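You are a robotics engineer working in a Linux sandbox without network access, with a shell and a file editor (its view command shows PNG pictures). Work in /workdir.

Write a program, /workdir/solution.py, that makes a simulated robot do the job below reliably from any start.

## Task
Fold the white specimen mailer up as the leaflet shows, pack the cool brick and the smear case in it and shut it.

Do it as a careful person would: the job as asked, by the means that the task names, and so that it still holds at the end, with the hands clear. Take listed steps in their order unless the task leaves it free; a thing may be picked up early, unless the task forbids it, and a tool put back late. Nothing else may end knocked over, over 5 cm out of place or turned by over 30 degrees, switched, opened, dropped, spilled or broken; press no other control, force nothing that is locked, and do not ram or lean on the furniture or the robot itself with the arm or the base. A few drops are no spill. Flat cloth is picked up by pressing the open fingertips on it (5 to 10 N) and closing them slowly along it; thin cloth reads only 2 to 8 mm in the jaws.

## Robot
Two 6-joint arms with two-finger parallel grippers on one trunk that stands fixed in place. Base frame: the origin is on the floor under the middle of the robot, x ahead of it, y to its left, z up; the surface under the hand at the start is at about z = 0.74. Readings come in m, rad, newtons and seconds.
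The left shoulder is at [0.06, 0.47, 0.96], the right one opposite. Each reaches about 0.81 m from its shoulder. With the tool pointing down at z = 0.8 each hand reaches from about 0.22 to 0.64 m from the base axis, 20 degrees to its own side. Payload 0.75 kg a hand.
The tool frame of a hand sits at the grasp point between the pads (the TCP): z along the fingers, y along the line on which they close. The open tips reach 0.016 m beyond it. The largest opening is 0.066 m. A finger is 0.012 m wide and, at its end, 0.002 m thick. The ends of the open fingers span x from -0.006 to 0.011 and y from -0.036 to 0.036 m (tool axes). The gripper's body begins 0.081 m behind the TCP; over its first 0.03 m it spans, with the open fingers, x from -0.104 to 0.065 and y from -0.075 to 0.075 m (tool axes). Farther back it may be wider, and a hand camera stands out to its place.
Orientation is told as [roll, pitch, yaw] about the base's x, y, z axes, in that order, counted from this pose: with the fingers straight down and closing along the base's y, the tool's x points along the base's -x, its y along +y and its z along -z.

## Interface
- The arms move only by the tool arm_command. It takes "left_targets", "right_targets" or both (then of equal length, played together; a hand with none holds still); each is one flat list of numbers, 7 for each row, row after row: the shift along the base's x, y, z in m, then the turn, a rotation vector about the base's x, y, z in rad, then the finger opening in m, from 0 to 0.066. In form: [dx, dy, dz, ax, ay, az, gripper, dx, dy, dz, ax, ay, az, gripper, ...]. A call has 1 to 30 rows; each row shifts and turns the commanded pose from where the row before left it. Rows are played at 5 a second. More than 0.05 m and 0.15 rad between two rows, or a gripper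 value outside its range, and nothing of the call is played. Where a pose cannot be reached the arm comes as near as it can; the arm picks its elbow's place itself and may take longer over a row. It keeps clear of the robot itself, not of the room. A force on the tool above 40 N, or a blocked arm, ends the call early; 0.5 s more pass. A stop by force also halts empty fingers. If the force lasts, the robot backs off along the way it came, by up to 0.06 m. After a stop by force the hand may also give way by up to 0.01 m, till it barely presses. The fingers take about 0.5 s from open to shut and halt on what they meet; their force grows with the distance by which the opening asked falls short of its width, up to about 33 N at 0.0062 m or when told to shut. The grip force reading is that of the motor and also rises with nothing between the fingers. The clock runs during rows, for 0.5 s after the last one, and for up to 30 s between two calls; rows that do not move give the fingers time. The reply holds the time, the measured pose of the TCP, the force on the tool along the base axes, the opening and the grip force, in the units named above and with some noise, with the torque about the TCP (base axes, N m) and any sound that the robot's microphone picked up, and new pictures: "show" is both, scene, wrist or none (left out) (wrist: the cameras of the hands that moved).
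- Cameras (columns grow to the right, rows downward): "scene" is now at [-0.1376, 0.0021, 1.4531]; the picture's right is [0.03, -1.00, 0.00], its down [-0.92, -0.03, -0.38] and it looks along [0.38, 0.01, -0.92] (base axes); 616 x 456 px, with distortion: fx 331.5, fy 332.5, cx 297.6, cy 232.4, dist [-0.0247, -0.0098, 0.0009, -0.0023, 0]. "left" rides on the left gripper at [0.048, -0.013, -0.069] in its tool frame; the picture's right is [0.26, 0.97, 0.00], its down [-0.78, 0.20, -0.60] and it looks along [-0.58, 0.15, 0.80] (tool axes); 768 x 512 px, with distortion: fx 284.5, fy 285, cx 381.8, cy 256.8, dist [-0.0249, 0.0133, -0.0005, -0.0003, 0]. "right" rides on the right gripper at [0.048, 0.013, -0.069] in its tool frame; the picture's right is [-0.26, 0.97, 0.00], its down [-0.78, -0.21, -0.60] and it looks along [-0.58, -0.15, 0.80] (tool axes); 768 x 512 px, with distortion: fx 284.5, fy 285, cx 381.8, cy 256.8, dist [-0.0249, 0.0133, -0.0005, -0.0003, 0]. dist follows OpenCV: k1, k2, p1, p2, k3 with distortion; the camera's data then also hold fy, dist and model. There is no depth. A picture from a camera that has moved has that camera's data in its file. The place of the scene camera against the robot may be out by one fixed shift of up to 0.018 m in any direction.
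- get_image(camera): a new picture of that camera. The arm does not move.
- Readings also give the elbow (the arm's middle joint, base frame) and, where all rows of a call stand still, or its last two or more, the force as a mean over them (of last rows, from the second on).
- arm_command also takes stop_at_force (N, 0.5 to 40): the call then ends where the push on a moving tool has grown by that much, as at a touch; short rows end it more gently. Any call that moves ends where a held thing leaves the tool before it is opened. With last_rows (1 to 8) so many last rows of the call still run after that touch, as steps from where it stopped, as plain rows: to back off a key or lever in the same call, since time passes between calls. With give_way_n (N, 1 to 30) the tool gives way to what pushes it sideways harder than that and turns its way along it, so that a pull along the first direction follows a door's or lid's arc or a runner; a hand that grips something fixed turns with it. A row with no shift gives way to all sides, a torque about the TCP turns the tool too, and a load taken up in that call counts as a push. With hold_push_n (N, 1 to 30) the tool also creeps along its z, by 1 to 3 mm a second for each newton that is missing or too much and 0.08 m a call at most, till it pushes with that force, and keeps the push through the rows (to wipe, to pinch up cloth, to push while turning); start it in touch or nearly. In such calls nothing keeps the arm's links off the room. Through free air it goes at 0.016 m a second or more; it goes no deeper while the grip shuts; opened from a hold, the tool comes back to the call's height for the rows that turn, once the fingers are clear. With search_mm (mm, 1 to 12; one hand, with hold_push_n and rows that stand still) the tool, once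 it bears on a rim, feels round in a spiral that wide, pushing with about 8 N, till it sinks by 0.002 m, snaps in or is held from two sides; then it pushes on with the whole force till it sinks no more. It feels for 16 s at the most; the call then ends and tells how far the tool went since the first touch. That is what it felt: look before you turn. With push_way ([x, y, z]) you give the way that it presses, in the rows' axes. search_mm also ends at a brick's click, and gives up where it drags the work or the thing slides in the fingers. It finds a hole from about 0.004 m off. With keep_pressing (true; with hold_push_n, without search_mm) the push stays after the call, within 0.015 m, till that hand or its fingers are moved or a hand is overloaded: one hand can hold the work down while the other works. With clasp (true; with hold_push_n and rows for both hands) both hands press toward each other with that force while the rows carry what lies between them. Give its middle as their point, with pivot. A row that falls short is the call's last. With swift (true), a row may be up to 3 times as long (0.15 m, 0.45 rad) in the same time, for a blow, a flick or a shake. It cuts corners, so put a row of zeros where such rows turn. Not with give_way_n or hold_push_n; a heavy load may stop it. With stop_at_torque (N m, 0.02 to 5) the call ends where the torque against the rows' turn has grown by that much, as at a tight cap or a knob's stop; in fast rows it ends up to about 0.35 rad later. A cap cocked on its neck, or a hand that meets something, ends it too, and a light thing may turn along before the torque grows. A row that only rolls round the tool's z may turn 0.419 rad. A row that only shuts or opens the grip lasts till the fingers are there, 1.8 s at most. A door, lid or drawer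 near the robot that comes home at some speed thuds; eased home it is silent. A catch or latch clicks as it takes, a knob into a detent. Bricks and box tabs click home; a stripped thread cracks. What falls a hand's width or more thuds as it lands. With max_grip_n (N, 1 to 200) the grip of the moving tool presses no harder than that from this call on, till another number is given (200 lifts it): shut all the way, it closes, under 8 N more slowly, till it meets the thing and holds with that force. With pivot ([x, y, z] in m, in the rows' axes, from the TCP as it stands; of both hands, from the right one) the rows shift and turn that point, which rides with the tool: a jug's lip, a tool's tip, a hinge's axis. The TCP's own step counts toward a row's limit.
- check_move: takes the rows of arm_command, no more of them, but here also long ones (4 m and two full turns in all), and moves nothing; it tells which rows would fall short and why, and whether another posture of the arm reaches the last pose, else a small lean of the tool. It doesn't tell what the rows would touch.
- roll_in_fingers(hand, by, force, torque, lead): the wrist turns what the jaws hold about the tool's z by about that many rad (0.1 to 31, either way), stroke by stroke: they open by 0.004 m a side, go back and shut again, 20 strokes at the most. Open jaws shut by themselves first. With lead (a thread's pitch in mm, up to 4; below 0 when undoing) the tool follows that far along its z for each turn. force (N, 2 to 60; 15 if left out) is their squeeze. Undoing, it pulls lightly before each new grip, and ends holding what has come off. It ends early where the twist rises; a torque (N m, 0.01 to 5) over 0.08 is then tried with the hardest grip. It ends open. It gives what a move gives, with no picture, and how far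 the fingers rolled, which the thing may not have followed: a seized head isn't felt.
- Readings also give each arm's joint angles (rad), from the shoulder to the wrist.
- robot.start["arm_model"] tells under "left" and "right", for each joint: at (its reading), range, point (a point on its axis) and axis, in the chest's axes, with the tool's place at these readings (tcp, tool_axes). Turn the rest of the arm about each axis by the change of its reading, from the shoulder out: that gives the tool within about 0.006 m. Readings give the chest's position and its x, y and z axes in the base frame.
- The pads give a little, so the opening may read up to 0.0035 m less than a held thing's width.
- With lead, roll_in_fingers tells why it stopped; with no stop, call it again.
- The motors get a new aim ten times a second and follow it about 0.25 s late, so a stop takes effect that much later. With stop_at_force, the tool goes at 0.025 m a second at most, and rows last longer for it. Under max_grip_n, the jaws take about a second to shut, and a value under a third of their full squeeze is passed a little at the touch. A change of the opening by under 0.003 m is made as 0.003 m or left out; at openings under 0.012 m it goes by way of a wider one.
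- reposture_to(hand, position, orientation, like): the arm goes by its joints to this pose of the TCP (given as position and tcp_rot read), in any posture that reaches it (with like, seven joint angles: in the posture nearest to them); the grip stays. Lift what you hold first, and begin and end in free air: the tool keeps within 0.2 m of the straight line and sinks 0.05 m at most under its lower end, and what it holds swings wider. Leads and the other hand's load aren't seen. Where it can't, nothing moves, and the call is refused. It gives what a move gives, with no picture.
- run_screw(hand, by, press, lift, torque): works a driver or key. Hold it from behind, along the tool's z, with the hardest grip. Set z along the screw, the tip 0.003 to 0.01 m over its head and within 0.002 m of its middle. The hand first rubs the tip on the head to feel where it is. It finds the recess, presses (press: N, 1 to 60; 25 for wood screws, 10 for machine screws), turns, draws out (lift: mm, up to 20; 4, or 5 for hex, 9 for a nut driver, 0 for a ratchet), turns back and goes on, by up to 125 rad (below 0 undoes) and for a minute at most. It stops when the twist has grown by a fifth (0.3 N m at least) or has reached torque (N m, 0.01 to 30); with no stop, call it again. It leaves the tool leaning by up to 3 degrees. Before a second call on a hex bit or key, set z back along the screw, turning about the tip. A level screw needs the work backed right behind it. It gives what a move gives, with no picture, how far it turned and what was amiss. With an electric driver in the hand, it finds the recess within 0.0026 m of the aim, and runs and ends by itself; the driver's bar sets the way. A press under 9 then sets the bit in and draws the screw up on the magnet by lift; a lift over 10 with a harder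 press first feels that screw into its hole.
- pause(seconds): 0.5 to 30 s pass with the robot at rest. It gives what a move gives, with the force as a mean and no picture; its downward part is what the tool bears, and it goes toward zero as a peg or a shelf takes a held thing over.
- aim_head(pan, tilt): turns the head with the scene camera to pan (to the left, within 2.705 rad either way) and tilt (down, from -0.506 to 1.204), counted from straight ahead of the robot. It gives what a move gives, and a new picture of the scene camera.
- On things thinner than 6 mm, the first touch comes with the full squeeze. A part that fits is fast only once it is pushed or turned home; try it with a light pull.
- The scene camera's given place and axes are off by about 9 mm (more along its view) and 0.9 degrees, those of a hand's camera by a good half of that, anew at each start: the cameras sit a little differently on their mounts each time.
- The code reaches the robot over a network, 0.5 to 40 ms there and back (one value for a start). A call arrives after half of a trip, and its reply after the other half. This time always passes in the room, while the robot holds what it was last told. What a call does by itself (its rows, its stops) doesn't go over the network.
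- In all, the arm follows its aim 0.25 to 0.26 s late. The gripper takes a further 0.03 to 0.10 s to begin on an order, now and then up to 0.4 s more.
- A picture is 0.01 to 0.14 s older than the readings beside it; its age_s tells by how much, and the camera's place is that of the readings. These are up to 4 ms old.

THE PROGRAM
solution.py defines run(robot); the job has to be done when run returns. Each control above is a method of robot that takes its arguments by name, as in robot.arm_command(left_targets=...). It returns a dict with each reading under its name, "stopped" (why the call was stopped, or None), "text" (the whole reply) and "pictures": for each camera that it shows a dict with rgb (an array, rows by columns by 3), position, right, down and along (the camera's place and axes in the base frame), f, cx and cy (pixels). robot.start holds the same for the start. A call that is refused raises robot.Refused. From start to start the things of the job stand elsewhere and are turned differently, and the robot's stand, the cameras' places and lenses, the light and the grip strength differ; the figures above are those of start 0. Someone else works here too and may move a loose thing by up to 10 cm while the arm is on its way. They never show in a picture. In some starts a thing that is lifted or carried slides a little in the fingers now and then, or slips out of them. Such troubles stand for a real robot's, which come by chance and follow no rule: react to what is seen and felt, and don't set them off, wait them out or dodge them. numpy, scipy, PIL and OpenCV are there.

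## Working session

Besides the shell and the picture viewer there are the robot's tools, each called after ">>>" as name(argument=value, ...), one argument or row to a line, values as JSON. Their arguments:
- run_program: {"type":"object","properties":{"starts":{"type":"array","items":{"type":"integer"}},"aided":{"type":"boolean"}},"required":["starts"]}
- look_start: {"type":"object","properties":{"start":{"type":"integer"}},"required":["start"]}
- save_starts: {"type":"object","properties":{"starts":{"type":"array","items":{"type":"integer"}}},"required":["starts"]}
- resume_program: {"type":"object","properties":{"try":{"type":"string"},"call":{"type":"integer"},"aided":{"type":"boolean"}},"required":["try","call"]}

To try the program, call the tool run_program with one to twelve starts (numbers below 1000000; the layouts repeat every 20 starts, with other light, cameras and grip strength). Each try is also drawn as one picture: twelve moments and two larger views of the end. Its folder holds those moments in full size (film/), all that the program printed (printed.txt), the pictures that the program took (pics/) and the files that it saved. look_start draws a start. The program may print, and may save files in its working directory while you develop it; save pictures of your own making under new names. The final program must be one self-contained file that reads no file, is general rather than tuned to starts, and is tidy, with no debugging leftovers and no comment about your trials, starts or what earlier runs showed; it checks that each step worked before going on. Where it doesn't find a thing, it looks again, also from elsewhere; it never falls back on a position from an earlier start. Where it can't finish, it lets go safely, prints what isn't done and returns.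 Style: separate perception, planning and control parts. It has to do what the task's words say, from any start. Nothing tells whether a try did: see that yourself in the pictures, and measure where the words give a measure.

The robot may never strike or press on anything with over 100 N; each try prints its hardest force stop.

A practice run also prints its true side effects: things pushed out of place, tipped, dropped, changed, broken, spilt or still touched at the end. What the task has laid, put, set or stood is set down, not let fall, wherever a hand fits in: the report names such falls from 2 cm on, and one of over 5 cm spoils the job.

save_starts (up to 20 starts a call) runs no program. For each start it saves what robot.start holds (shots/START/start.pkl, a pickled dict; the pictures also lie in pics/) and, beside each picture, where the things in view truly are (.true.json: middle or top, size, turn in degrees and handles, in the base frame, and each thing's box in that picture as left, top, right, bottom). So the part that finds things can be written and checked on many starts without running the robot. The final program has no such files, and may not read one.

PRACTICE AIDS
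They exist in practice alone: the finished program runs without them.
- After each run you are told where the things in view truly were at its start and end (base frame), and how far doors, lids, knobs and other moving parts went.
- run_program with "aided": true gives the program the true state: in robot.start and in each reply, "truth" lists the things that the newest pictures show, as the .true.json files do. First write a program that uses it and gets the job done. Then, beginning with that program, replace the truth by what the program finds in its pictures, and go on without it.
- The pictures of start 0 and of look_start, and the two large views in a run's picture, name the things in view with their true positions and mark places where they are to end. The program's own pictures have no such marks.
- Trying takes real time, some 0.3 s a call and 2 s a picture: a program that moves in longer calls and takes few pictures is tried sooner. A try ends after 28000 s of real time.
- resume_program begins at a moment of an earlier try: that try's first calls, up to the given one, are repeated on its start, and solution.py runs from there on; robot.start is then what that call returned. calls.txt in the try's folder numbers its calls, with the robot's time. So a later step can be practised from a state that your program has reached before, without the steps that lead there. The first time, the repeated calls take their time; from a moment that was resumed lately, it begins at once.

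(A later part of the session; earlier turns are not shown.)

>>> run_program(
  starts=[112,117,118,119,120,123,124,127],
)

```text
start 112: the program ran to its end; ended at 1627 s after 651 calls; force stops 7, the hardest at 49 N; side effects: none; picture: runs/088_start112/film.png
truly, at the start (base frame, m): white specimen mailer middle [0.336, 0.004, 0.741], turned -88.0 degrees; cool brick middle [0.305, 0.377, 0.748], turned -115.0 degrees; white specimen mailer inside top [0.34, 0.004, 0.743], turned -88.0 degrees; smear case middle [0.434, -0.285, 0.748], turned 118.0 degrees; white specimen mailer right outer wall middle [0.341, -0.123, 0.741], turned to -0.0 degrees (shut 90.0, open 0.0); white specimen mailer right wall top middle [0.342, -0.156, 0.741], turned to 0.0 degrees (shut 90.0, open 0.0); white specimen mailer right inner wall middle [0.344, -0.188, 0.741], turned to 0.0 degrees (shut 90.0, open 0.0); white specimen mailer right front ear middle [0.257, -0.119, 0.741], turned to -0.0 degrees (shut 90.0, open 0.0); white specimen mailer right back ear middle [0.425, -0.112, 0.741], turned to 0.0 degrees (shut 90.0, open 0.0); white specimen mailer left inner wall middle [0.328, 0.195, 0.741], turned to 0.0 degrees (shut 90.0, open 0.0); white specimen mailer left wall top middle [0.329, 0.164, 0.741], turned to 0.0 degrees (shut 90.0, open 0.0); white specimen mailer front wall middle [0.251, 0.0, 0.741], turned to 0.0 degrees (shut 90.0, open 0.0); white specimen mailer left outer wall middle [0.331, 0.131, 0.741], turned to -0.0 degrees (shut 90.0, open 0.0); white specimen mailer back wall middle [0.421, 0.007, 0.741], turned to -0.0 degrees (shut 90.0, open 0.0); white specimen mailer left back ear middle [0.415, 0.127, 0.741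], turned to 0.0 degrees (shut 90.0, open 0.0); white specimen mailer right lid wing middle [0.511, -0.097, 0.741], turned to 0.0 degrees (shut 90.0, open 0.0)
truly, at the end (base frame, m): white specimen mailer middle [0.397, 0.0, 0.741], turned -89.0 degrees; white specimen mailer inside top [0.401, 0.0, 0.743], turned -89.0 degrees; white specimen mailer left wall top middle [0.395, 0.095, 0.799], turned to 91.6 degrees (shut 90.0, open 0.0); white specimen mailer right wall top middle [0.399, -0.095, 0.799], turned to 92.5 degrees (shut 90.0, open 0.0); white specimen mailer left front ear middle [0.363, 0.094, 0.77], turned to 89.5 degrees (shut 90.0, open 0.0); white specimen mailer left outer wall middle [0.395, 0.098, 0.771], turned to 89.5 degrees (shut 90.0, open 0.0); white specimen mailer right outer wall middle [0.399, -0.099, 0.771], turned to 89.5 degrees (shut 90.0, open 0.0); white specimen mailer left inner wall middle [0.396, 0.091, 0.771], turned to 87.7 degrees (shut 90.0, open 0.0); white specimen mailer left lid wing middle [0.396, 0.086, 0.776], turned to 93.2 degrees (shut 90.0, open 0.0); white specimen mailer right inner wall middle [0.399, -0.092, 0.771], turned to 86.8 degrees (shut 90.0, open 0.0); white specimen mailer right lid wing middle [0.399, -0.086, 0.776], turned to 94.1 degrees (shut 90.0, open 0.0)
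truly, parts that move: white specimen mailer right outer wall turns from 90 (shut) to 0 (open) degrees: -0 at the start, -0 to 90.5 on the way, 89.5 at the end; white specimen mailer right wall top turns from 90 (shut) to 0 (open) degrees: 0 at the start, 0 to 95 on the way, 92.5 at the end; white specimen mailer right inner wall turns from 90 (shut) to 0 (open) degrees: 0 at the start, 0 to 111.4 on the way, 86.8 at the end; white specimen mailer right front ear turns from 90 (shut) to 0 (open) degrees: -0 at the start, -28.2 to 153.2 on the way, 89.5 at the end; white specimen mailer right back ear turns from 90 (shut) to 0 (open) degrees: 0 at the start, -55.5 to 152.7 on the way, 89.5 at the end; white specimen mailer left inner wall turns from 90 (shut) to 0 (open) degrees: 0 at the start, 0 to 107.6 on the way, 87.7 at the end; white specimen mailer left wall top turns from 90 (shut) to 0 (open) degrees: 0 at the start, -0.4 to 98.2 on the way, 91.6 at the end; white specimen mailer front wall turns from 90 (shut) to 0 (open) degrees: 0 at the start, 0 to 148.5 on the way, 89.1 at the end
Setback while trying to latch the right wall: stopped in row 2 (right hand): the force on the tool passed its limit at 47 N (the readings are from after the stop)
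Setback while trying to latch the right wall: stopped in row 2 (right hand): the force on the tool passed its limit at 46 N (the readings are from after the stop)
Setback while trying to latch the right wall: stopped in row 2 (right hand): the force on the tool passed its limit at 44 N (the readings are from after the stop)
Setback while trying to latch the right wall: stopped in row 2 (right hand): the force on the tool passed its limit at 49 N (the readings are from after the stop)
The mailer is folded, packed and shut.

start 117: the program ran to its end; ended at 1628 s after 639 calls; force stops 0; side effects: none; picture: runs/088_start117/film.png
truly, at the start (base frame, m): white specimen mailer middle [0.294, -0.061, 0.741], turned -69.0 degrees; cool brick middle [0.379, 0.278, 0.748], turned -39.0 degrees; white specimen mailer inside top [0.298, -0.06, 0.743], turned -69.0 degrees; smear case middle [0.309, -0.39, 0.748], turned -35.0 degrees; white specimen mailer left back ear middle [0.33, 0.081, 0.741], turned to 0.0 degrees (shut 90.0, open 0.0); white specimen mailer left lid wing middle [0.415, 0.1, 0.741], turned to 0.0 degrees (shut 90.0, open 0.0); white specimen mailer left wall top middle [0.237, 0.088, 0.741], turned to 0.0 degrees (shut 90.0, open 0.0); white specimen mailer left outer wall middle [0.249, 0.058, 0.741], turned to -0.0 degrees (shut 90.0, open 0.0); white specimen mailer left inner wall middle [0.226, 0.118, 0.741], turned to 0.0 degrees (shut 90.0, open 0.0); white specimen mailer right inner wall middle [0.362, -0.24, 0.741], turned to 0.0 degrees (shut 90.0, open 0.0); white specimen mailer back wall middle [0.374, -0.031, 0.741], turned to -0.0 degrees (shut 90.0, open 0.0); white specimen mailer right wall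 top middle [0.35, -0.211, 0.741], turned to 0.0 degrees (shut 90.0, open 0.0); white specimen mailer lid middle [0.452, -0.001, 0.741], turned to -0.0 degrees (shut 90.0, open 0.0); white specimen mailer right outer wall middle [0.339, -0.18, 0.741], turned to -0.0 degrees (shut 90.0, open 0.0); white specimen mailer right front ear middle [0.258, -0.203, 0.741], turned to -0.0 degrees (shut 90.0, open 0.0); white specimen mailer right back ear middle [0.415, -0.143, 0.741], turned to 0.0 degrees (shut 90.0, open 0.0)
truly, at the end (base frame, m): white specimen mailer middle [0.396, 0.003, 0.741], turned -90.0 degrees; white specimen mailer right wall top middle [0.396, -0.092, 0.799], turned to 90.6 degrees (shut 90.0, open 0.0); white specimen mailer left wall top middle [0.396, 0.098, 0.799], turned to 91.4 degrees (shut 90.0, open 0.0); white specimen mailer left front ear middle [0.364, 0.098, 0.77], turned to 89.5 degrees (shut 90.0, open 0.0); white specimen mailer right outer wall middle [0.396, -0.095, 0.771], turned to 89.5 degrees (shut 90.0, open 0.0); white specimen mailer left outer wall middle [0.396, 0.102, 0.771], turned to 89.5 degrees (shut 90.0, open 0.0); white specimen mailer right inner wall middle [0.396, -0.088, 0.771], turned to 88.7 degrees (shut 90.0, open 0.0); white specimen mailer left inner wall middle [0.396, 0.094, 0.771], turned to 87.9 degrees (shut 90.0, open 0.0); white specimen mailer right lid wing middle [0.396, -0.084, 0.776], turned to 90.6 degrees (shut 90.0, open 0.0); white specimen mailer left lid wing middle [0.396, 0.089, 0.776], turned to 91.6 degrees (shut 90.0, open 0.0)
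truly, parts that move: white specimen mailer left back ear turns from 90 (shut) to 0 (open) degrees: 0 at the start, -75.3 to 155.7 on the way, 89.5 at the end; white specimen mailer left lid wing turns from 90 (shut) to 0 (open) degrees: 0 at the start, -0.1 to 155.7 on the way, 91.6 at the end; white specimen mailer left wall top turns from 90 (shut) to 0 (open) degrees: 0 at the start, -0.4 to 98.1 on the way, 91.4 at the end; white specimen mailer left outer wall turns from 90 (shut) to 0 (open) degrees: -0 at the start, -2.8 to 90.5 on the way, 89.5 at the end; white specimen mailer left inner wall turns from 90 (shut) to 0 (open) degrees: 0 at the start, 0 to 110.8 on the way, 87.9 at the end; white specimen mailer right inner wall turns from 90 (shut) to 0 (open) degrees: 0 at the start, -0.1 to 110.7 on the way, 88.7 at the end; white specimen mailer back wall turns from 90 (shut) to 0 (open) degrees: -0 at the start, -0 to 92.4 on the way, 91.3 at the end; white specimen mailer right wall top turns from 90 (shut) to 0 (open) degrees: 0 at the start, 0 to 94.3 on the way, 90.6 at the end
The mailer is folded, packed and shut.

start 118: the program ran to its end; ended at 1480 s after 581 calls; force stops 0; side effects: none; picture: runs/088_start118/film.png
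truly, at the start (base frame, m): white specimen mailer middle [0.352, 0.012, 0.741], turned -95.0 degrees; cool brick middle [0.354, 0.312, 0.748], turned -92.0 degrees; white specimen mailer inside top [0.356, 0.012, 0.743], turned -95.0 degrees; smear case middle [0.352, -0.381, 0.748], turned -63.0 degrees; white specimen mailer left outer wall middle [0.364, 0.139, 0.741], turned to -0.0 degrees (shut 90.0, open 0.0); white specimen mailer left wall top middle [0.367, 0.172, 0.741], turned to 0.0 degrees (shut 90.0, open 0.0); white specimen mailer left front ear middle [0.279, 0.139, 0.741], turned to -0.0 degrees (shut 90.0, open 0.0); white specimen mailer left inner wall middle [0.37, 0.203, 0.741], turned to 0.0 degrees (shut 90.0, open 0.0); white specimen mailer left back ear middle [0.447, 0.124, 0.741], turned to 0.0 degrees (shut 90.0, open 0.0); white specimen mailer front wall middle [0.268, 0.02, 0.741], turned to 0.0 degrees (shut 90.0, open 0.0); white specimen mailer right inner wall middle [0.335, -0.179, 0.741], turned to 0.0 degrees (shut 90.0, open 0.0); white specimen mailer right wall top middle [0.338, -0.147, 0.741], turned to 0.0 degrees (shut 90.0, open 0.0); white specimen mailer right outer wall middle [0.341, -0.115, 0.741], turned to -0.0 degrees (shut 90.0, open 0.0); white specimen mailer back wall middle [0.438, 0.005, 0.741], turned to -0.0 degrees (shut 90.0, open 0.0); white specimen mailer right back ear middle [0.426, -0.114, 0.741], turned to 0.0 degrees (shut 90.0, open 0.0); white specimen mailer right front ear middle [0.258, -0.099, 0.741], turned to -0.0 degrees (shut 90.0, open 0.0)
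truly, at the end (base frame, m): white specimen mailer middle [0.395, -0.01, 0.741], turned -89.0 degrees; white specimen mailer right wall top middle [0.396, -0.105, 0.8], turned to 90.4 degrees (shut 90.0, open 0.0); white specimen mailer left wall top middle [0.393, 0.086, 0.799], turned to 91.9 degrees (shut 90.0, open 0.0); white specimen mailer right outer wall middle [0.396, -0.108, 0.771], turned to 89.5 degrees (shut 90.0, open 0.0); white specimen mailer right inner wall middle [0.396, -0.101, 0.771], turned to 88.9 degrees (shut 90.0, open 0.0); white specimen mailer right lid wing middle [0.396, -0.096, 0.776], turned to 93.1 degrees (shut 90.0, open 0.0); white specimen mailer left front ear middle [0.362, 0.085, 0.77], turned to 89.5 degrees (shut 90.0, open 0.0); white specimen mailer left outer wall middle [0.393, 0.089, 0.771], turned to 89.5 degrees (shut 90.0, open 0.0); white specimen mailer left inner wall middle [0.394, 0.082, 0.771], turned to 87.4 degrees (shut 90.0, open 0.0); white specimen mailer left lid wing middle [0.394, 0.076, 0.776], turned to 92.3 degrees (shut 90.0, open 0.0)
truly, parts that move: white specimen mailer left outer wall turns from 90 (shut) to 0 (open) degrees: -0 at the start, -2.9 to 90.4 on the way, 89.5 at the end; white specimen mailer left wall top turns from 90 (shut) to 0 (open) degrees: 0 at the start, -0.4 to 98 on the way, 91.9 at the end; white specimen mailer left front ear turns from 90 (shut) to 0 (open) degrees: -0 at the start, -27.2 to 152.3 on the way, 89.5 at the end; white specimen mailer left inner wall turns from 90 (shut) to 0 (open) degrees: 0 at the start, 0 to 110.3 on the way, 87.4 at the end; white specimen mailer left back ear turns from 90 (shut) to 0 (open) degrees: 0 at the start, -64.2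 to 150.2 on the way, 89.5 at the end; white specimen mailer front wall turns from 90 (shut) to 0 (open) degrees: 0 at the start, 0 to 148.1 on the way, 89.2 at the end; white specimen mailer right inner wall turns from 90 (shut) to 0 (open) degrees: 0 at the start, 0 to 110.4 on the way, 88.9 at the end; white specimen mailer right wall top turns from 90 (shut) to 0 (open) degrees: 0 at the start, 0 to 94.2 on the way, 90.4 at the end
The mailer is folded, packed and shut.

start 119: the program ran to its end; ended at 1568 s after 620 calls; force stops 0; side effects: none; picture: runs/088_start119/film.png
truly, at the start (base frame, m): white specimen mailer middle [0.337, 0.028, 0.741], turned -74.0 degrees; cool brick middle [0.399, 0.341, 0.748], turned -61.0 degrees; white specimen mailer inside top [0.341, 0.03, 0.743], turned -74.0 degrees; smear case middle [0.315, -0.299, 0.748], turned -8.0 degrees; white specimen mailer left back ear middle [0.384, 0.167, 0.741], turned to 0.0 degrees (shut 90.0, open 0.0); white specimen mailer left lid wing middle [0.47, 0.18, 0.741], turned to 0.0 degrees (shut 90.0, open 0.0); white specimen mailer left inner wall middle [0.283, 0.212, 0.741], turned to 0.0 degrees (shut 90.0, open 0.0); white specimen mailer left wall top middle [0.292, 0.182, 0.741], turned to 0.0 degrees (shut 90.0, open 0.0); white specimen mailer right front ear middle [0.29, -0.11, 0.741], turned to -0.0 degrees (shut 90.0, open 0.0); white specimen mailer left outer wall middle [0.301, 0.151, 0.741], turned to -0.0 degrees (shut 90.0, open 0.0); white specimen mailer right wall top middle [0.382, -0.125, 0.741], turned to 0.0 degrees (shut 90.0, open 0.0); white specimen mailer right outer wall middle [0.373, -0.094, 0.741], turned to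 -0.0 degrees (shut 90.0, open 0.0); white specimen mailer right inner wall middle [0.391, -0.156, 0.741], turned to 0.0 degrees (shut 90.0, open 0.0); white specimen mailer right back ear middle [0.451, -0.063, 0.741], turned to 0.0 degrees (shut 90.0, open 0.0); white specimen mailer front wall middle [0.255, 0.005, 0.741], turned to 0.0 degrees (shut 90.0, open 0.0); white specimen mailer back wall middle [0.419, 0.052, 0.741], turned to -0.0 degrees (shut 90.0, open 0.0)
truly, at the end (base frame, m): white specimen mailer middle [0.396, -0.003, 0.741], turned -91.0 degrees; white specimen mailer right wall top middle [0.394, -0.098, 0.799], turned to 91.5 degrees (shut 90.0, open 0.0); white specimen mailer left wall top middle [0.398, 0.092, 0.799], turned to 92.2 degrees (shut 90.0, open 0.0); white specimen mailer right outer wall middle [0.394, -0.101, 0.771], turned to 89.5 degrees (shut 90.0, open 0.0); white specimen mailer left front ear middle [0.366, 0.093, 0.77], turned to 89.5 degrees (shut 90.0, open 0.0); white specimen mailer right inner wall middle [0.394, -0.094, 0.771], turned to 87.8 degrees (shut 90.0, open 0.0); white specimen mailer left outer wall middle [0.398, 0.096, 0.771], turned to 89.5 degrees (shut 90.0, open 0.0); white specimen mailer right lid wing middle [0.394, -0.089, 0.776], turned to 93.2 degrees (shut 90.0, open 0.0); white specimen mailer left inner wall middle [0.397, 0.089, 0.771], turned to 87.1 degrees (shut 90.0, open 0.0); white specimen mailer left lid wing middle [0.398, 0.083, 0.776], turned to 93.4 degrees (shut 90.0, open 0.0)
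truly, parts that move: white specimen mailer left back ear turns from 90 (shut) to 0 (open) degrees: 0 at the start, -47 to 153.2 on the way, 89.5 at the end; white specimen mailer left lid wing turns from 90 (shut) to 0 (open) degrees: 0 at the start, -0.1 to 158.6 on the way, 93.4 at the end; white specimen mailer left inner wall turns from 90 (shut) to 0 (open) degrees: 0 at the start, 0 to 99.6 on the way, 87.1 at the end; white specimen mailer left wall top turns from 90 (shut) to 0 (open) degrees: 0 at the start, -0.4 to 98.1 on the way, 92.2 at the end; white specimen mailer right front ear turns from 90 (shut) to 0 (open) degrees: -0 at the start, -26.4 to 153.1 on the way, 89.5 at the end; white specimen mailer left outer wall turns from 90 (shut) to 0 (open) degrees: -0 at the start, -2.3 to 90.5 on the way, 89.5 at the end; white specimen mailer right wall top turns from 90 (shut) to 0 (open) degrees: 0 at the start, 0 to 95 on the way, 91.5 at the end; white specimen mailer right outer wall turns from 90 (shut) to 0 (open) degrees: -0 at the start, -0 to 90.6 on the way, 89.5 at the end
The mailer is folded, packed and shut.

start 120: the program ran to its end; ended at 1522 s after 606 calls; force stops 0; side effects: none; picture: runs/088_start120/film.png
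truly, at the start (base frame, m): white specimen mailer middle [0.3, -0.054, 0.741], turned -112.0 degrees; cool brick middle [0.323, 0.256, 0.748], turned 3.0 degrees; white specimen mailer inside top [0.304, -0.055, 0.743], turned -112.0 degrees; smear case middle [0.269, -0.364, 0.748], turned 124.0 degrees; white specimen mailer right back ear middle [0.334, -0.196, 0.741], turned to 0.0 degrees (shut 90.0, open 0.0); white specimen mailer right lid wing middle [0.419, -0.217, 0.741], turned to 0.0 degrees (shut 90.0, open 0.0); white specimen mailer right outer wall middle [0.253, -0.172, 0.741], turned to -0.0 degrees (shut 90.0, open 0.0); white specimen mailer back wall middle [0.38, -0.085, 0.741], turned to -0.0 degrees (shut 90.0, open 0.0); white specimen mailer right wall top middle [0.241, -0.202, 0.741], turned to 0.0 degrees (shut 90.0, open 0.0); white specimen mailer lid middle [0.458, -0.116, 0.741], turned to -0.0 degrees (shut 90.0, open 0.0); white specimen mailer right inner wall middle [0.229, -0.232, 0.741], turned to 0.0 degrees (shut 90.0, open 0.0); white specimen mailer left front ear middle [0.266, 0.089, 0.741], turned to -0.0 degrees (shut 90.0, open 0.0); white specimen mailer tuck flap middle [0.532, -0.146, 0.741], turned to -0.0 degrees (shut 90.0, open 0.0); white specimen mailer left outer wall middle [0.347, 0.065, 0.741], turned to -0.0 degrees (shut 90.0, open 0.0); white specimen mailer left wall top middle [0.359, 0.095, 0.741], turned to 0.0 degrees (shut 90.0, open 0.0); white specimen mailer left inner wall middle [0.371, 0.125, 0.741], turned to 0.0 degrees (shut 90.0, open 0.0)
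truly, at the end (base frame, m): white specimen mailer middle [0.388, -0.01, 0.741], turned -90.0 degrees; white specimen mailer right wall top middle [0.387, -0.105, 0.8], turned to 90.3 degrees (shut 90.0, open 0.0); white specimen mailer left wall top middle [0.388, 0.086, 0.799], turned to 92.5 degrees (shut 90.0, open 0.0); white specimen mailer right outer wall middle [0.387, -0.108, 0.771], turned to 89.5 degrees (shut 90.0, open 0.0); white specimen mailer left front ear middle [0.356, 0.086, 0.77], turned to 89.5 degrees (shut 90.0, open 0.0); white specimen mailer left outer wall middle [0.388, 0.089, 0.771], turned to 89.5 degrees (shut 90.0, open 0.0); white specimen mailer right inner wall middle [0.387, -0.101, 0.771], turned to 88.9 degrees (shut 90.0, open 0.0); white specimen mailer right lid wing middle [0.387, -0.096, 0.776], turned to 92.0 degrees (shut 90.0, open 0.0); white specimen mailer left inner wall middle [0.388, 0.082, 0.771], turned to 86.8 degrees (shut 90.0, open 0.0); white specimen mailer left lid wing middle [0.388, 0.076, 0.776], turned to 93.2 degrees (shut 90.0, open 0.0)
truly, parts that move: white specimen mailer right back ear turns from 90 (shut) to 0 (open) degrees: 0 at the start, -63.7 to 152.8 on the way, 89.5 at the end; white specimen mailer right lid wing turns from 90 (shut) to 0 (open) degrees: 0 at the start, -5.1 to 156.4 on the way, 92 at the end; white specimen mailer right outer wall turns from 90 (shut) to 0 (open) degrees: -0 at the start, -0 to 90.5 on the way, 89.5 at the end; white specimen mailer back wall turns from 90 (shut) to 0 (open) degrees: -0 at the start, -0 to 91.3 on the way, 91.2 at the end; white specimen mailer right wall top turns from 90 (shut) to 0 (open) degrees: 0 at the start, 0 to 94.9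 on the way, 90.3 at the end; white specimen mailer lid turns from 90 (shut) to 0 (open) degrees: -0 at the start, -56 to 91.2 on the way, 91.2 at the end; white specimen mailer right inner wall turns from 90 (shut) to 0 (open) degrees: 0 at the start, -0.1 to 108.7 on the way, 88.9 at the end; white specimen mailer left front ear turns from 90 (shut) to 0 (open) degrees: -0 at the start, -27.8 to 150.6 on the way, 89.5 at the end
The mailer is folded, packed and shut.

start 123: the program ran to its end; ended at 1541 s after 613 calls; force stops 0; side effects: none; picture: runs/088_start123/film.png
truly, at the start (base frame, m): white specimen mailer middle [0.325, -0.107, 0.741], turned -93.0 degrees; cool brick middle [0.267, 0.186, 0.748], turned -101.0 degrees; white specimen mailer inside top [0.329, -0.107, 0.743], turned -93.0 degrees; smear case middle [0.313, -0.568, 0.748], turned 140.0 degrees; white specimen mailer left front ear middle [0.248, 0.017, 0.741], turned to -0.0 degrees (shut 90.0, open 0.0); white specimen mailer left outer wall middle [0.333, 0.02, 0.741], turned to -0.0 degrees (shut 90.0, open 0.0); white specimen mailer left wall top middle [0.335, 0.052, 0.741], turned to 0.0 degrees (shut 90.0, open 0.0); white specimen mailer front wall middle [0.24, -0.102, 0.741], turned to 0.0 degrees (shut 90.0, open 0.0); white specimen mailer left inner wall middle [0.337, 0.084, 0.741], turned to 0.0 degrees (shut 90.0, open 0.0); white specimen mailer left back ear middle [0.416, 0.007, 0.741], turned to 0.0 degrees (shut 90.0, open 0.0); white specimen mailer back wall middle [0.411, -0.112, 0.741], turned to -0.0 degrees (shut 90.0, open 0.0); white specimen mailer right inner wall middle [0.313, -0.299, 0.741], turned to 0.0 degrees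 (shut 90.0, open 0.0); white specimen mailer left lid wing middle [0.502, -0.01, 0.741], turned to 0.0 degrees (shut 90.0, open 0.0); white specimen mailer right front ear middle [0.234, -0.222, 0.741], turned to -0.0 degrees (shut 90.0, open 0.0); white specimen mailer right wall top middle [0.315, -0.267, 0.741], turned to 0.0 degrees (shut 90.0, open 0.0); white specimen mailer right outer wall middle [0.317, -0.235, 0.741], turned to -0.0 degrees (shut 90.0, open 0.0)
truly, at the end (base frame, m): white specimen mailer middle [0.393, -0.005, 0.741], turned -90.0 degrees; white specimen mailer left wall top middle [0.393, 0.09, 0.799], turned to 92.0 degrees (shut 90.0, open 0.0); white specimen mailer right wall top middle [0.394, -0.101, 0.799], turned to 90.6 degrees (shut 90.0, open 0.0); white specimen mailer left front ear middle [0.361, 0.09, 0.77], turned to 89.5 degrees (shut 90.0, open 0.0); white specimen mailer left outer wall middle [0.393, 0.093, 0.771], turned to 89.5 degrees (shut 90.0, open 0.0); white specimen mailer right outer wall middle [0.394, -0.104, 0.771], turned to 89.5 degrees (shut 90.0, open 0.0); white specimen mailer left inner wall middle [0.393, 0.086, 0.771], turned to 87.3 degrees (shut 90.0, open 0.0); white specimen mailer left lid wing middle [0.393, 0.08, 0.776], turned to 93.1 degrees (shut 90.0, open 0.0); white specimen mailer right inner wall middle [0.394, -0.097, 0.771], turned to 88.7 degrees (shut 90.0, open 0.0); white specimen mailer right lid wing middle [0.394, -0.092, 0.776], turned to 90.9 degrees (shut 90.0, open 0.0)
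truly, parts that move: white specimen mailer left front ear turns from 90 (shut) to 0 (open) degrees: -0 at the start, -27.7 to 152.7 on the way, 89.5 at the end; white specimen mailer left outer wall turns from 90 (shut) to 0 (open) degrees: -0 at the start, -3.8 to 90.5 on the way, 89.5 at the end; white specimen mailer left wall top turns from 90 (shut) to 0 (open) degrees: 0 at the start, -0.4 to 98.2 on the way, 92 at the end; white specimen mailer front wall turns from 90 (shut) to 0 (open) degrees: 0 at the start, 0 to 148.1 on the way, 89.1 at the end; white specimen mailer left inner wall turns from 90 (shut) to 0 (open) degrees: 0 at the start, 0 to 107 on the way, 87.3 at the end; white specimen mailer left back ear turns from 90 (shut) to 0 (open) degrees: 0 at the start, -53.6 to 150.8 on the way, 89.5 at the end; white specimen mailer back wall turns from 90 (shut) to 0 (open) degrees: -0 at the start, -0 to 91.3 on the way, 91.3 at the end; white specimen mailer right inner wall turns from 90 (shut) to 0 (open) degrees: 0 at the start, 0 to 110.4 on the way, 88.7 at the end
The mailer is folded, packed and shut.

start 124: the program ran to its end; ended at 1457 s after 577 calls; force stops 0; side effects: none; picture: runs/088_start124/film.png
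truly, at the start (base frame, m): white specimen mailer middle [0.327, 0.024, 0.741], turned -105.0 degrees; cool brick middle [0.433, 0.42, 0.748], turned -84.0 degrees; white specimen mailer inside top [0.33, 0.023, 0.743], turned -105.0 degrees; smear case middle [0.369, -0.388, 0.748], turned 101.0 degrees; white specimen mailer left wall top middle [0.369, 0.178, 0.741], turned to 0.0 degrees (shut 90.0, open 0.0); white specimen mailer left inner wall middle [0.378, 0.209, 0.741], turned to 0.0 degrees (shut 90.0, open 0.0); white specimen mailer left outer wall middle [0.361, 0.147, 0.741], turned to -0.0 degrees (shut 90.0, open 0.0); white specimen mailer left back ear middle [0.44, 0.117, 0.741], turned to 0.0 degrees (shut 90.0, open 0.0); white specimen mailer left front ear middle [0.277, 0.162, 0.741], turned to -0.0 degrees (shut 90.0, open 0.0); white specimen mailer right outer wall middle [0.293, -0.098, 0.741], turned to -0.0 degrees (shut 90.0, open 0.0); white specimen mailer right back ear middle [0.376, -0.114, 0.741], turned to 0.0 degrees (shut 90.0, open 0.0); white specimen mailer right wall top middle [0.284, -0.13, 0.741], turned to 0.0 degrees (shut 90.0, open 0.0); white specimen mailer right inner wall middle [0.275, -0.16, 0.741], turned to 0.0 degrees (shut 90.0, open 0.0); white specimen mailer right front ear middle [0.213, -0.069, 0.741], turned to -0.0 degrees (shut 90.0, open 0.0); white specimen mailer right lid wing middle [0.462, -0.125, 0.741], turned to 0.0 degrees (shut 90.0, open 0.0); white specimen mailer back wall middle [0.409, 0.002, 0.741], turned to -0.0 degrees (shut 90.0, open 0.0)
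truly, at the end (base frame, m): white specimen mailer middle [0.396, -0.005, 0.741], turned -91.0 degrees; white specimen mailer right wall top middle [0.394, -0.1, 0.799], turned to 90.7 degrees (shut 90.0, open 0.0); white specimen mailer left wall top middle [0.397, 0.09, 0.799], turned to 92.5 degrees (shut 90.0, open 0.0); white specimen mailer left front ear middle [0.365, 0.091, 0.77], turned to 89.5 degrees (shut 90.0, open 0.0); white specimen mailer right outer wall middle [0.394, -0.103, 0.771], turned to 89.5 degrees (shut 90.0, open 0.0); white specimen mailer left outer wall middle [0.397, 0.094, 0.771], turned to 89.5 degrees (shut 90.0, open 0.0); white specimen mailer right inner wall middle [0.394, -0.096, 0.771], turned to 88.6 degrees (shut 90.0, open 0.0); white specimen mailer right lid wing middle [0.395, -0.091, 0.776], turned to 91.3 degrees (shut 90.0, open 0.0); white specimen mailer left inner wall middle [0.397, 0.086, 0.771], turned to 86.8 degrees (shut 90.0, open 0.0); white specimen mailer left lid wing middle [0.397, 0.081, 0.776], turned to 93.3 degrees (shut 90.0, open 0.0)
truly, parts that move: white specimen mailer left wall top turns from 90 (shut) to 0 (open) degrees: 0 at the start, -0.4 to 98.3 on the way, 92.5 at the end; white specimen mailer left inner wall turns from 90 (shut) to 0 (open) degrees: 0 at the start, 0 to 100.5 on the way, 86.8 at the end; white specimen mailer left outer wall turns from 90 (shut) to 0 (open) degrees: -0 at the start, -3.6 to 90.5 on the way, 89.5 at the end; white specimen mailer left back ear turns from 90 (shut) to 0 (open) degrees: 0 at the start, -53 to 153.8 on the way, 89.5 at the end; white specimen mailer left front ear turns from 90 (shut) to 0 (open) degrees: -0 at the start, -26.2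 to 153.6 on the way, 89.5 at the end; white specimen mailer right outer wall turns from 90 (shut) to 0 (open) degrees: -0 at the start, -0 to 90.5 on the way, 89.5 at the end; white specimen mailer right back ear turns from 90 (shut) to 0 (open) degrees: 0 at the start, -53 to 150.9 on the way, 89.5 at the end; white specimen mailer right wall top turns from 90 (shut) to 0 (open) degrees: 0 at the start, 0 to 94.1 on the way, 90.7 at the end
The mailer is folded, packed and shut.

start 127: the program ran to its end; ended at 2110 s after 765 calls; force stops 0; side effects: none; picture: runs/088_start127/film.png
truly, at the start (base frame, m): white specimen mailer middle [0.318, -0.129, 0.741], turned -88.0 degrees; cool brick middle [0.271, 0.16, 0.748], turned 122.0 degrees; white specimen mailer inside top [0.322, -0.129, 0.743], turned -88.0 degrees; smear case middle [0.465, -0.397, 0.748], turned 137.0 degrees; white specimen mailer left outer wall middle [0.314, -0.002, 0.741], turned to -0.0 degrees (shut 90.0, open 0.0); white specimen mailer left wall top middle [0.313, 0.03, 0.741], turned to 0.0 degrees (shut 90.0, open 0.0); white specimen mailer left front ear middle [0.23, -0.012, 0.741], turned to -0.0 degrees (shut 90.0, open 0.0); white specimen mailer left inner wall middle [0.312, 0.062, 0.741], turned to 0.0 degrees (shut 90.0, open 0.0); white specimen mailer left back ear middle [0.398, -0.007, 0.741], turned to 0.0 degrees (shut 90.0, open 0.0); white specimen mailer front wall middle [0.232, -0.132, 0.741], turned to 0.0 degrees (shut 90.0, open 0.0); white specimen mailer back wall middle [0.403, -0.127, 0.741], turned to -0.0 degrees (shut 90.0, open 0.0); white specimen mailer left lid wing middle [0.485, -0.016, 0.741], turned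 to 0.0 degrees (shut 90.0, open 0.0); white specimen mailer lid middle [0.487, -0.124, 0.741], turned to -0.0 degrees (shut 90.0, open 0.0); white specimen mailer right front ear middle [0.237, -0.252, 0.741], turned to -0.0 degrees (shut 90.0, open 0.0); white specimen mailer right outer wall middle [0.321, -0.257, 0.741], turned to -0.0 degrees (shut 90.0, open 0.0); white specimen mailer right inner wall middle [0.323, -0.321, 0.741], turned to 0.0 degrees (shut 90.0, open 0.0)
truly, at the end (base frame, m): white specimen mailer middle [0.419, 0.001, 0.741], turned -95.0 degrees; cool brick middle [0.366, 0.437, 0.748], turned 89.0 degrees; white specimen mailer inside top [0.423, 0.001, 0.743], turned -95.0 degrees; smear case middle [0.465, -0.397, 0.748], turned 137.0 degrees; white specimen mailer left inner wall middle [0.435, 0.192, 0.742], turned to -0.0 degrees (shut 90.0, open 0.0); white specimen mailer right wall top middle [0.408, -0.133, 0.791], turned to 34.9 degrees (shut 90.0, open 0.0); white specimen mailer left wall top middle [0.432, 0.16, 0.742], turned to 0.1 degrees (shut 90.0, open 0.0); white specimen mailer right inner wall middle [0.411, -0.106, 0.804], turned to 73.0 degrees (shut 90.0, open 0.0); white specimen mailer left front ear middle [0.392, 0.099, 0.772], turned to 87.9 degrees (shut 90.0, open 0.0); white specimen mailer right outer wall middle [0.41, -0.115, 0.765], turned to 52.0 degrees (shut 90.0, open 0.0); white specimen mailer right lid wing middle [0.512, -0.115, 0.841], turned to 1.0 degrees (shut 90.0, open 0.0); white specimen mailer left outer wall middle [0.43, 0.128, 0.742], turned to 0.6 degrees (shut 90.0, open 0.0); white specimen mailer right front ear middle [0.376, -0.092, 0.772], turned to 88.0 degrees (shut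 90.0, open 0.0); white specimen mailer left lid wing middle [0.53, 0.1, 0.841], turned to -0.1 degrees (shut 90.0, open 0.0); white specimen mailer right back ear middle [0.447, -0.098, 0.772], turned to 86.6 degrees (shut 90.0, open 0.0); white specimen mailer left back ear middle [0.463, 0.093, 0.772], turned to 88.8 degrees (shut 90.0, open 0.0)
truly, parts that move: white specimen mailer left outer wall turns from 90 (shut) to 0 (open) degrees: -0 at the start, -3.1 to 2.3 on the way, 0.6 at the end; white specimen mailer left wall top turns from 90 (shut) to 0 (open) degrees: 0 at the start, -0.4 to 0.8 on the way, 0.1 at the end; white specimen mailer left front ear turns from 90 (shut) to 0 (open) degrees: -0 at the start, -25.1 to 149.9 on the way, 87.9 at the end; white specimen mailer left inner wall turns from 90 (shut) to 0 (open) degrees: 0 at the start, 0 to 1.6 on the way, -0 at the end; white specimen mailer left back ear turns from 90 (shut) to 0 (open) degrees: 0 at the start, -53.7 to 151.1 on the way, 88.8 at the end; white specimen mailer front wall turns from 90 (shut) to 0 (open) degrees: 0 at the start, 0 to 147.5 on the way, 82.1 at the end; white specimen mailer back wall turns from 90 (shut) to 0 (open) degrees: -0 at the start, -0 to 87.2 on the way, 81.7 at the end; white specimen mailer left lid wing turns from 90 (shut) to 0 (open) degrees: 0 at the start, -0.1 to 0 on the way, -0.1 at the end
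Not done: could not latch the right wall, nor what comes after it.
```

```bash
cd /workdir; cp solution.py snaps/solution_088.py; ls runs/088_start127 runs/088_start127/pics | head -150 | tr '\n' ' '; echo; awk 'NR>=290 && NR<=470' runs/088_start127/calls.txt | awk '{printf "%s:%s%s ", $1, substr($4,1,1), ($5?" "$5" "$6" "$7:"")}'
```

```text
runs/088_start127: calls.txt film film.png pics printed.txt solution.py  runs/088_start127/pics: 000_left.json 000_left.png 000_right.json 000_right.png 000_scene.json 000_scene.png 004_scene.json 004_scene.png 006_scene.json 006_scene.png 010_left.json 010_left.png 013_left.json 013_left.png 017_left.json 017_left.png 021_left.json 021_left.png 024_left.json 024_left.png 028_left.json 028_left.png 031_left.json 031_left.png 038_right.json 038_right.png 042_right.json 042_right.png 045_right.json 045_right.png 049_right.json 049_right.png 053_right.json 053_right.png 056_right.json 056_right.png 060_right.json 060_right.png 063_scene.json 063_scene.png 064_scene.json 064_scene.png 065_scene.json 065_scene.png 067_left.json 067_left.png 075_left.json 075_left.png 090_left.json 090_left.png 095_scene.json 095_scene.png 105_scene.json 105_scene.png 106_left.json 106_left.png 107_right.json 107_right.png 111_scene.json 111_scene.png 119_scene.json 119_scene.png 120_left.json 120_left.png 121_right.json 121_right.png 123_scene.json 123_scene.png 126_scene.json 126_scene.png 127_right.json 127_right.png 139_scene.json 139_scene.png 140_right.json 140_right.png 152_scene.json 152_scene.png 153_right.json 153_right.png 165_scene.json 165_scene.png 166_right.json 166_right.png 184_scene.json 184_scene.png 185_left.json 185_left.png 186_right.json 186_right.png 189_scene.json 189_scene.png 198_scene.json 198_scene.png 199_left.json 199_left.png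 200_right.json 200_right.png 203_scene.json 203_scene.png 222_scene.json 222_scene.png 223_left.json 223_left.png 224_right.json 224_right.png 227_scene.json 227_scene.png 234_scene.json 234_scene.png 235_left.json 235_left.png 236_right.json 236_right.png 239_scene.json 239_scene.png 263_scene.json 263_scene.png 264_left.json 264_left.png 265_right.json 265_right.png 267_scene.json 267_scene.png 284_scene.json 284_scene.png 285_left.json 285_left.png 286_right.json 286_right.png 288_scene.json 288_scene.png 309_scene.json 309_scene.png 310_left.json 310_left.png 311_right.json 311_right.png 313_scene.json 313_scene.png 332_scene.json 
290:a 291:a 292:g 293:g 294:g 295:a 296:g 297:a 298:a 299:a 300:a 301:a 302:a 303:a 304:a 305:a 306:a 307:a 308:a 309:a 310:a 311:a 312:g 313:g 314:g 315:a 316:g 317:a 318:a 319:a 320:a 321:a 322:a 323:a 324:p 325:a 326:a 327:a 328:a 329:a 330:g 331:g 332:g 333:a 334:g 335:a 336:a 337:a 338:a 339:a 340:a 341:a 342:p 343:a 344:a 345:a 346:a 347:a 348:g 349:g 350:g 351:a 352:g 353:a 354:a 355:a 356:a 357:a 358:a 359:a 360:a 361:a 362:a 363:a 364:a 365:a 366:a 367:a 368:a 369:a 370:a 371:a 372:a 373:a 374:a 375:a 376:a 377:a 378:a 379:a 380:a 381:a 382:a 383:a 384:a 385:a 386:a 387:a 388:g 389:g 390:g 391:a 392:g 393:a 394:a 395:a 396:a 397:a 398:a 399:a 400:a 401:a 402:a 403:a 404:a 405:a 406:a 407:a 408:a 409:a 410:a 411:a 412:a 413:a 414:a 415:a 416:a 417:a 418:a 419:a 420:a 421:a 422:a 423:a 424:a 425:a 426:a 427:g 428:g 429:g 430:a 431:a 432:g 433:a 434:a 435:a 436:a 437:a 438:a 439:g 440:g 441:g 442:a 443:g 444:a 445:a 446:a 447:a 448:a 449:a 450:a 451:a 452:a 453:a 454:a 455:a 456:a 457:a 458:a 459:a 460:a 461:a 462:a 463:a 464:a 465:a 466:a 467:a 468:a 469:a 470:a 
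```

View /workdir/runs/088_start127/film.png

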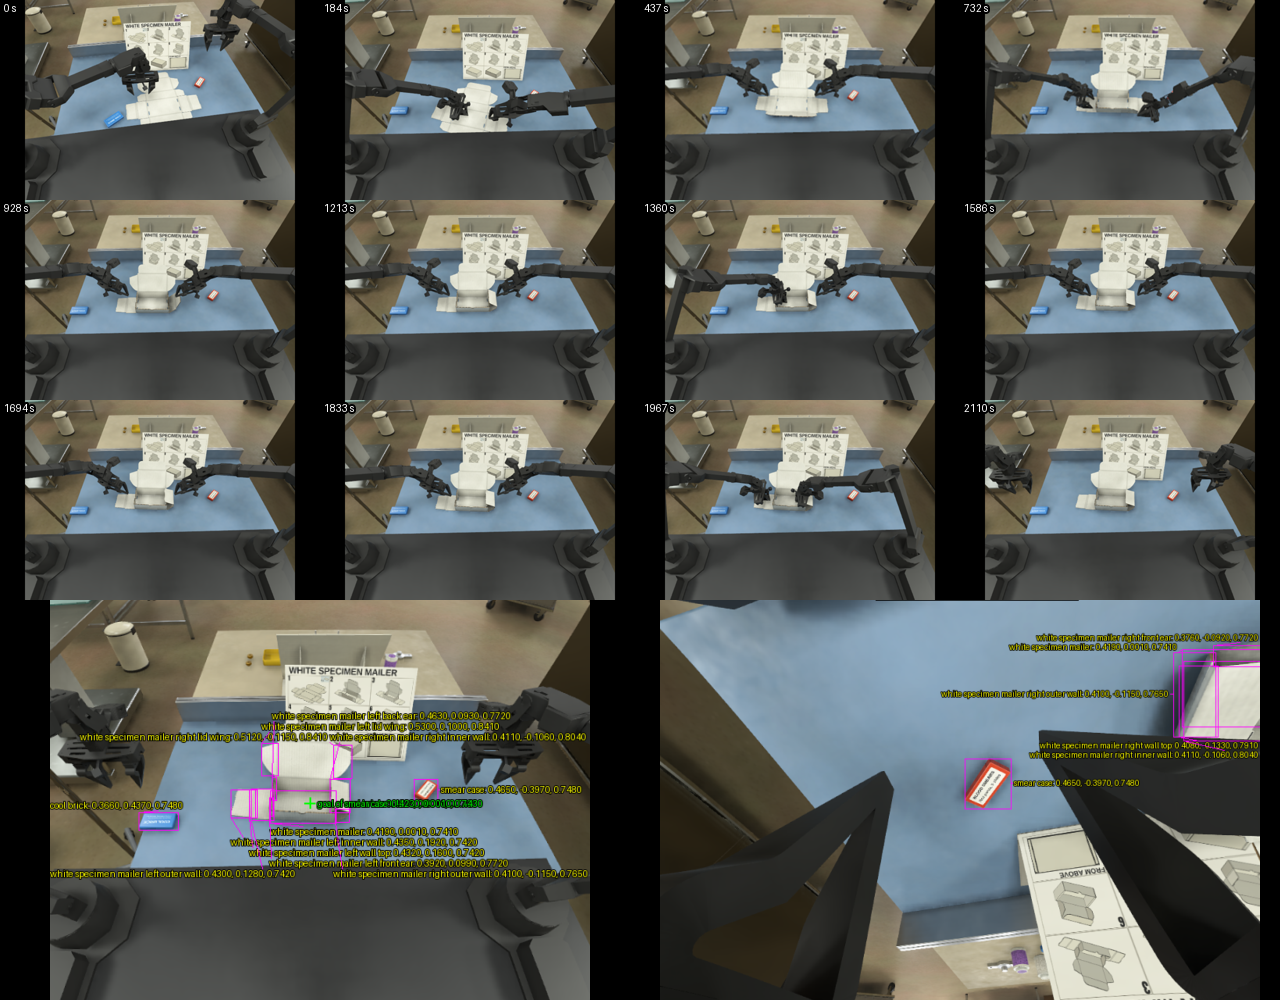

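```bash
cd /workdir && ls runs/088_start127/pics | grep png | tr '\n' ' ' | cut -c1000-4000; echo; awk 'NR>=348 && NR<=430' runs/088_start127/calls.txt | tr '\n' ';'
```

```text
g 336_scene.png 353_scene.png 354_left.png 355_right.png 357_scene.png 371_scene.png 372_left.png 373_right.png 375_scene.png 389_scene.png 390_left.png 391_right.png 393_scene.png 430_scene.png 431_left.png 432_right.png 434_scene.png 470_scene.png 471_left.png 472_right.png 475_scene.png 482_scene.png 483_left.png 484_right.png 486_scene.png 522_scene.png 523_left.png 524_right.png 527_scene.png 534_scene.png 535_left.png 536_right.png 538_scene.png 574_scene.png 575_left.png 576_right.png 579_scene.png 586_scene.png 587_left.png 588_right.png 590_scene.png 626_scene.png 627_left.png 628_right.png 630_scene.png 666_scene.png 667_left.png 668_right.png 671_scene.png 678_scene.png 679_left.png 680_right.png 682_scene.png 717_scene.png 718_left.png 719_right.png 721_scene.png 756_scene.png 757_left.png 758_right.png 761_scene.png 769_scene.png 770_left.png 771_right.png 773_scene.png 808_scene.png 809_left.png 810_right.png 

348 928.0 s get_image;349 928.0 s get_image;350 928.1 s get_image;351 958.6 s arm_command;352 958.6 s get_image;353 960.2 s arm_command;354 961.5 s arm_command;355 964.4 s arm_command;356 965.7 s arm_command;357 972.3 s arm_command;358 973.2 s arm_command;359 979.8 s arm_command;360 984.1 s arm_command;361 985.5 s arm_command;362 987.0 s arm_command;363 988.8 s arm_command;364 993.8 s arm_command;365 994.9 s arm_command;366 1000.9 s arm_command;367 1001.9 s arm_command;368 1003.9 s arm_command;369 1006.7 s arm_command;370 1008.2 s arm_command;371 1014.0 s arm_command;372 1015.0 s arm_command;373 1016.7 s arm_command;374 1019.6 s arm_command;375 1020.9 s arm_command;376 1026.5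 s arm_command;377 1027.5 s arm_command;378 1028.6 s arm_command;379 1031.9 s arm_command;380 1033.2 s arm_command;381 1038.8 s arm_command;382 1039.7 s arm_command;383 1041.3 s arm_command;384 1044.3 s arm_command;385 1045.4 s arm_command;386 1047.4 s arm_command;387 1050.6 s arm_command;388 1050.6 s get_image;389 1050.7 s get_image;390 1050.7 s get_image;391 1068.4 s arm_command;392 1068.4 s get_image;393 1069.9 s arm_command;394 1071.3 s arm_command;395 1075.2 s arm_command;396 1077.4 s arm_command;397 1083.0 s arm_command;398 1089.6 s arm_command;399 1093.2 s arm_command;400 1094.5 s arm_command;401 1095.9 s arm_command;402 1097.6 s arm_command;403 1102.7 s arm_command;404 1103.8 s arm_command;405 1109.8 s arm_command;406 1110.7 s arm_command;407 1112.3 s arm_command;408 1115.0 s arm_command;409 1116.4 s arm_command;410 1121.9 s arm_command;411 1122.9 s arm_command;412 1124.4 s arm_command;413 1127.9 s arm_command;414 1133.9 s arm_command;415 1139.4 s arm_command;416 1140.4 s arm_command;417 1141.9 s arm_command;418 1145.4 s arm_command;419 1151.3 s arm_command;420 1157.0 s arm_command;421 1158.0 s arm_command;422 1159.9 s arm_command;423 1162.7 s arm_command;424 1164.0 s arm_command;425 1166.0 s arm_command;426 1169.0 s arm_command;427 1169.0 s get_image;428 1169.1 s get_image;429 1169.1 s get_image;430 1189.4 s arm_command;
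```

```bash
cd /workdir && cat > dev/tri.py <<'E'
"""python3 dev/tri.py RUN n n n: rows of scene/left/right pictures starting at picture n"""
import sys,cv2,numpy as np,os
run=sys.argv[1]; rows=[]
for n in map(int,sys.argv[2:]):
    p=f'/workdir/runs/{run}/pics/'
    s=cv2.imread(p+f'{n:03d}_scene.png'); row=[cv2.resize(s[110:280,200:420],(497,384),interpolation=cv2.INTER_CUBIC)]
    for k,c in ((1,'left'),(2,'right')):
        im=cv2.imread(p+f'{n+k:03d}_{c}.png'); row.append(np.zeros((384,512,3),np.uint8) if im is None else im[::-1,::-1][128:,128:640])
    rows.append(np.hstack(row))
cv2.imwrite('/tmp/a.png',np.vstack(rows))
E
python3 dev/tri.py 088_start127 389 430 470
```

```text
(no output)
```

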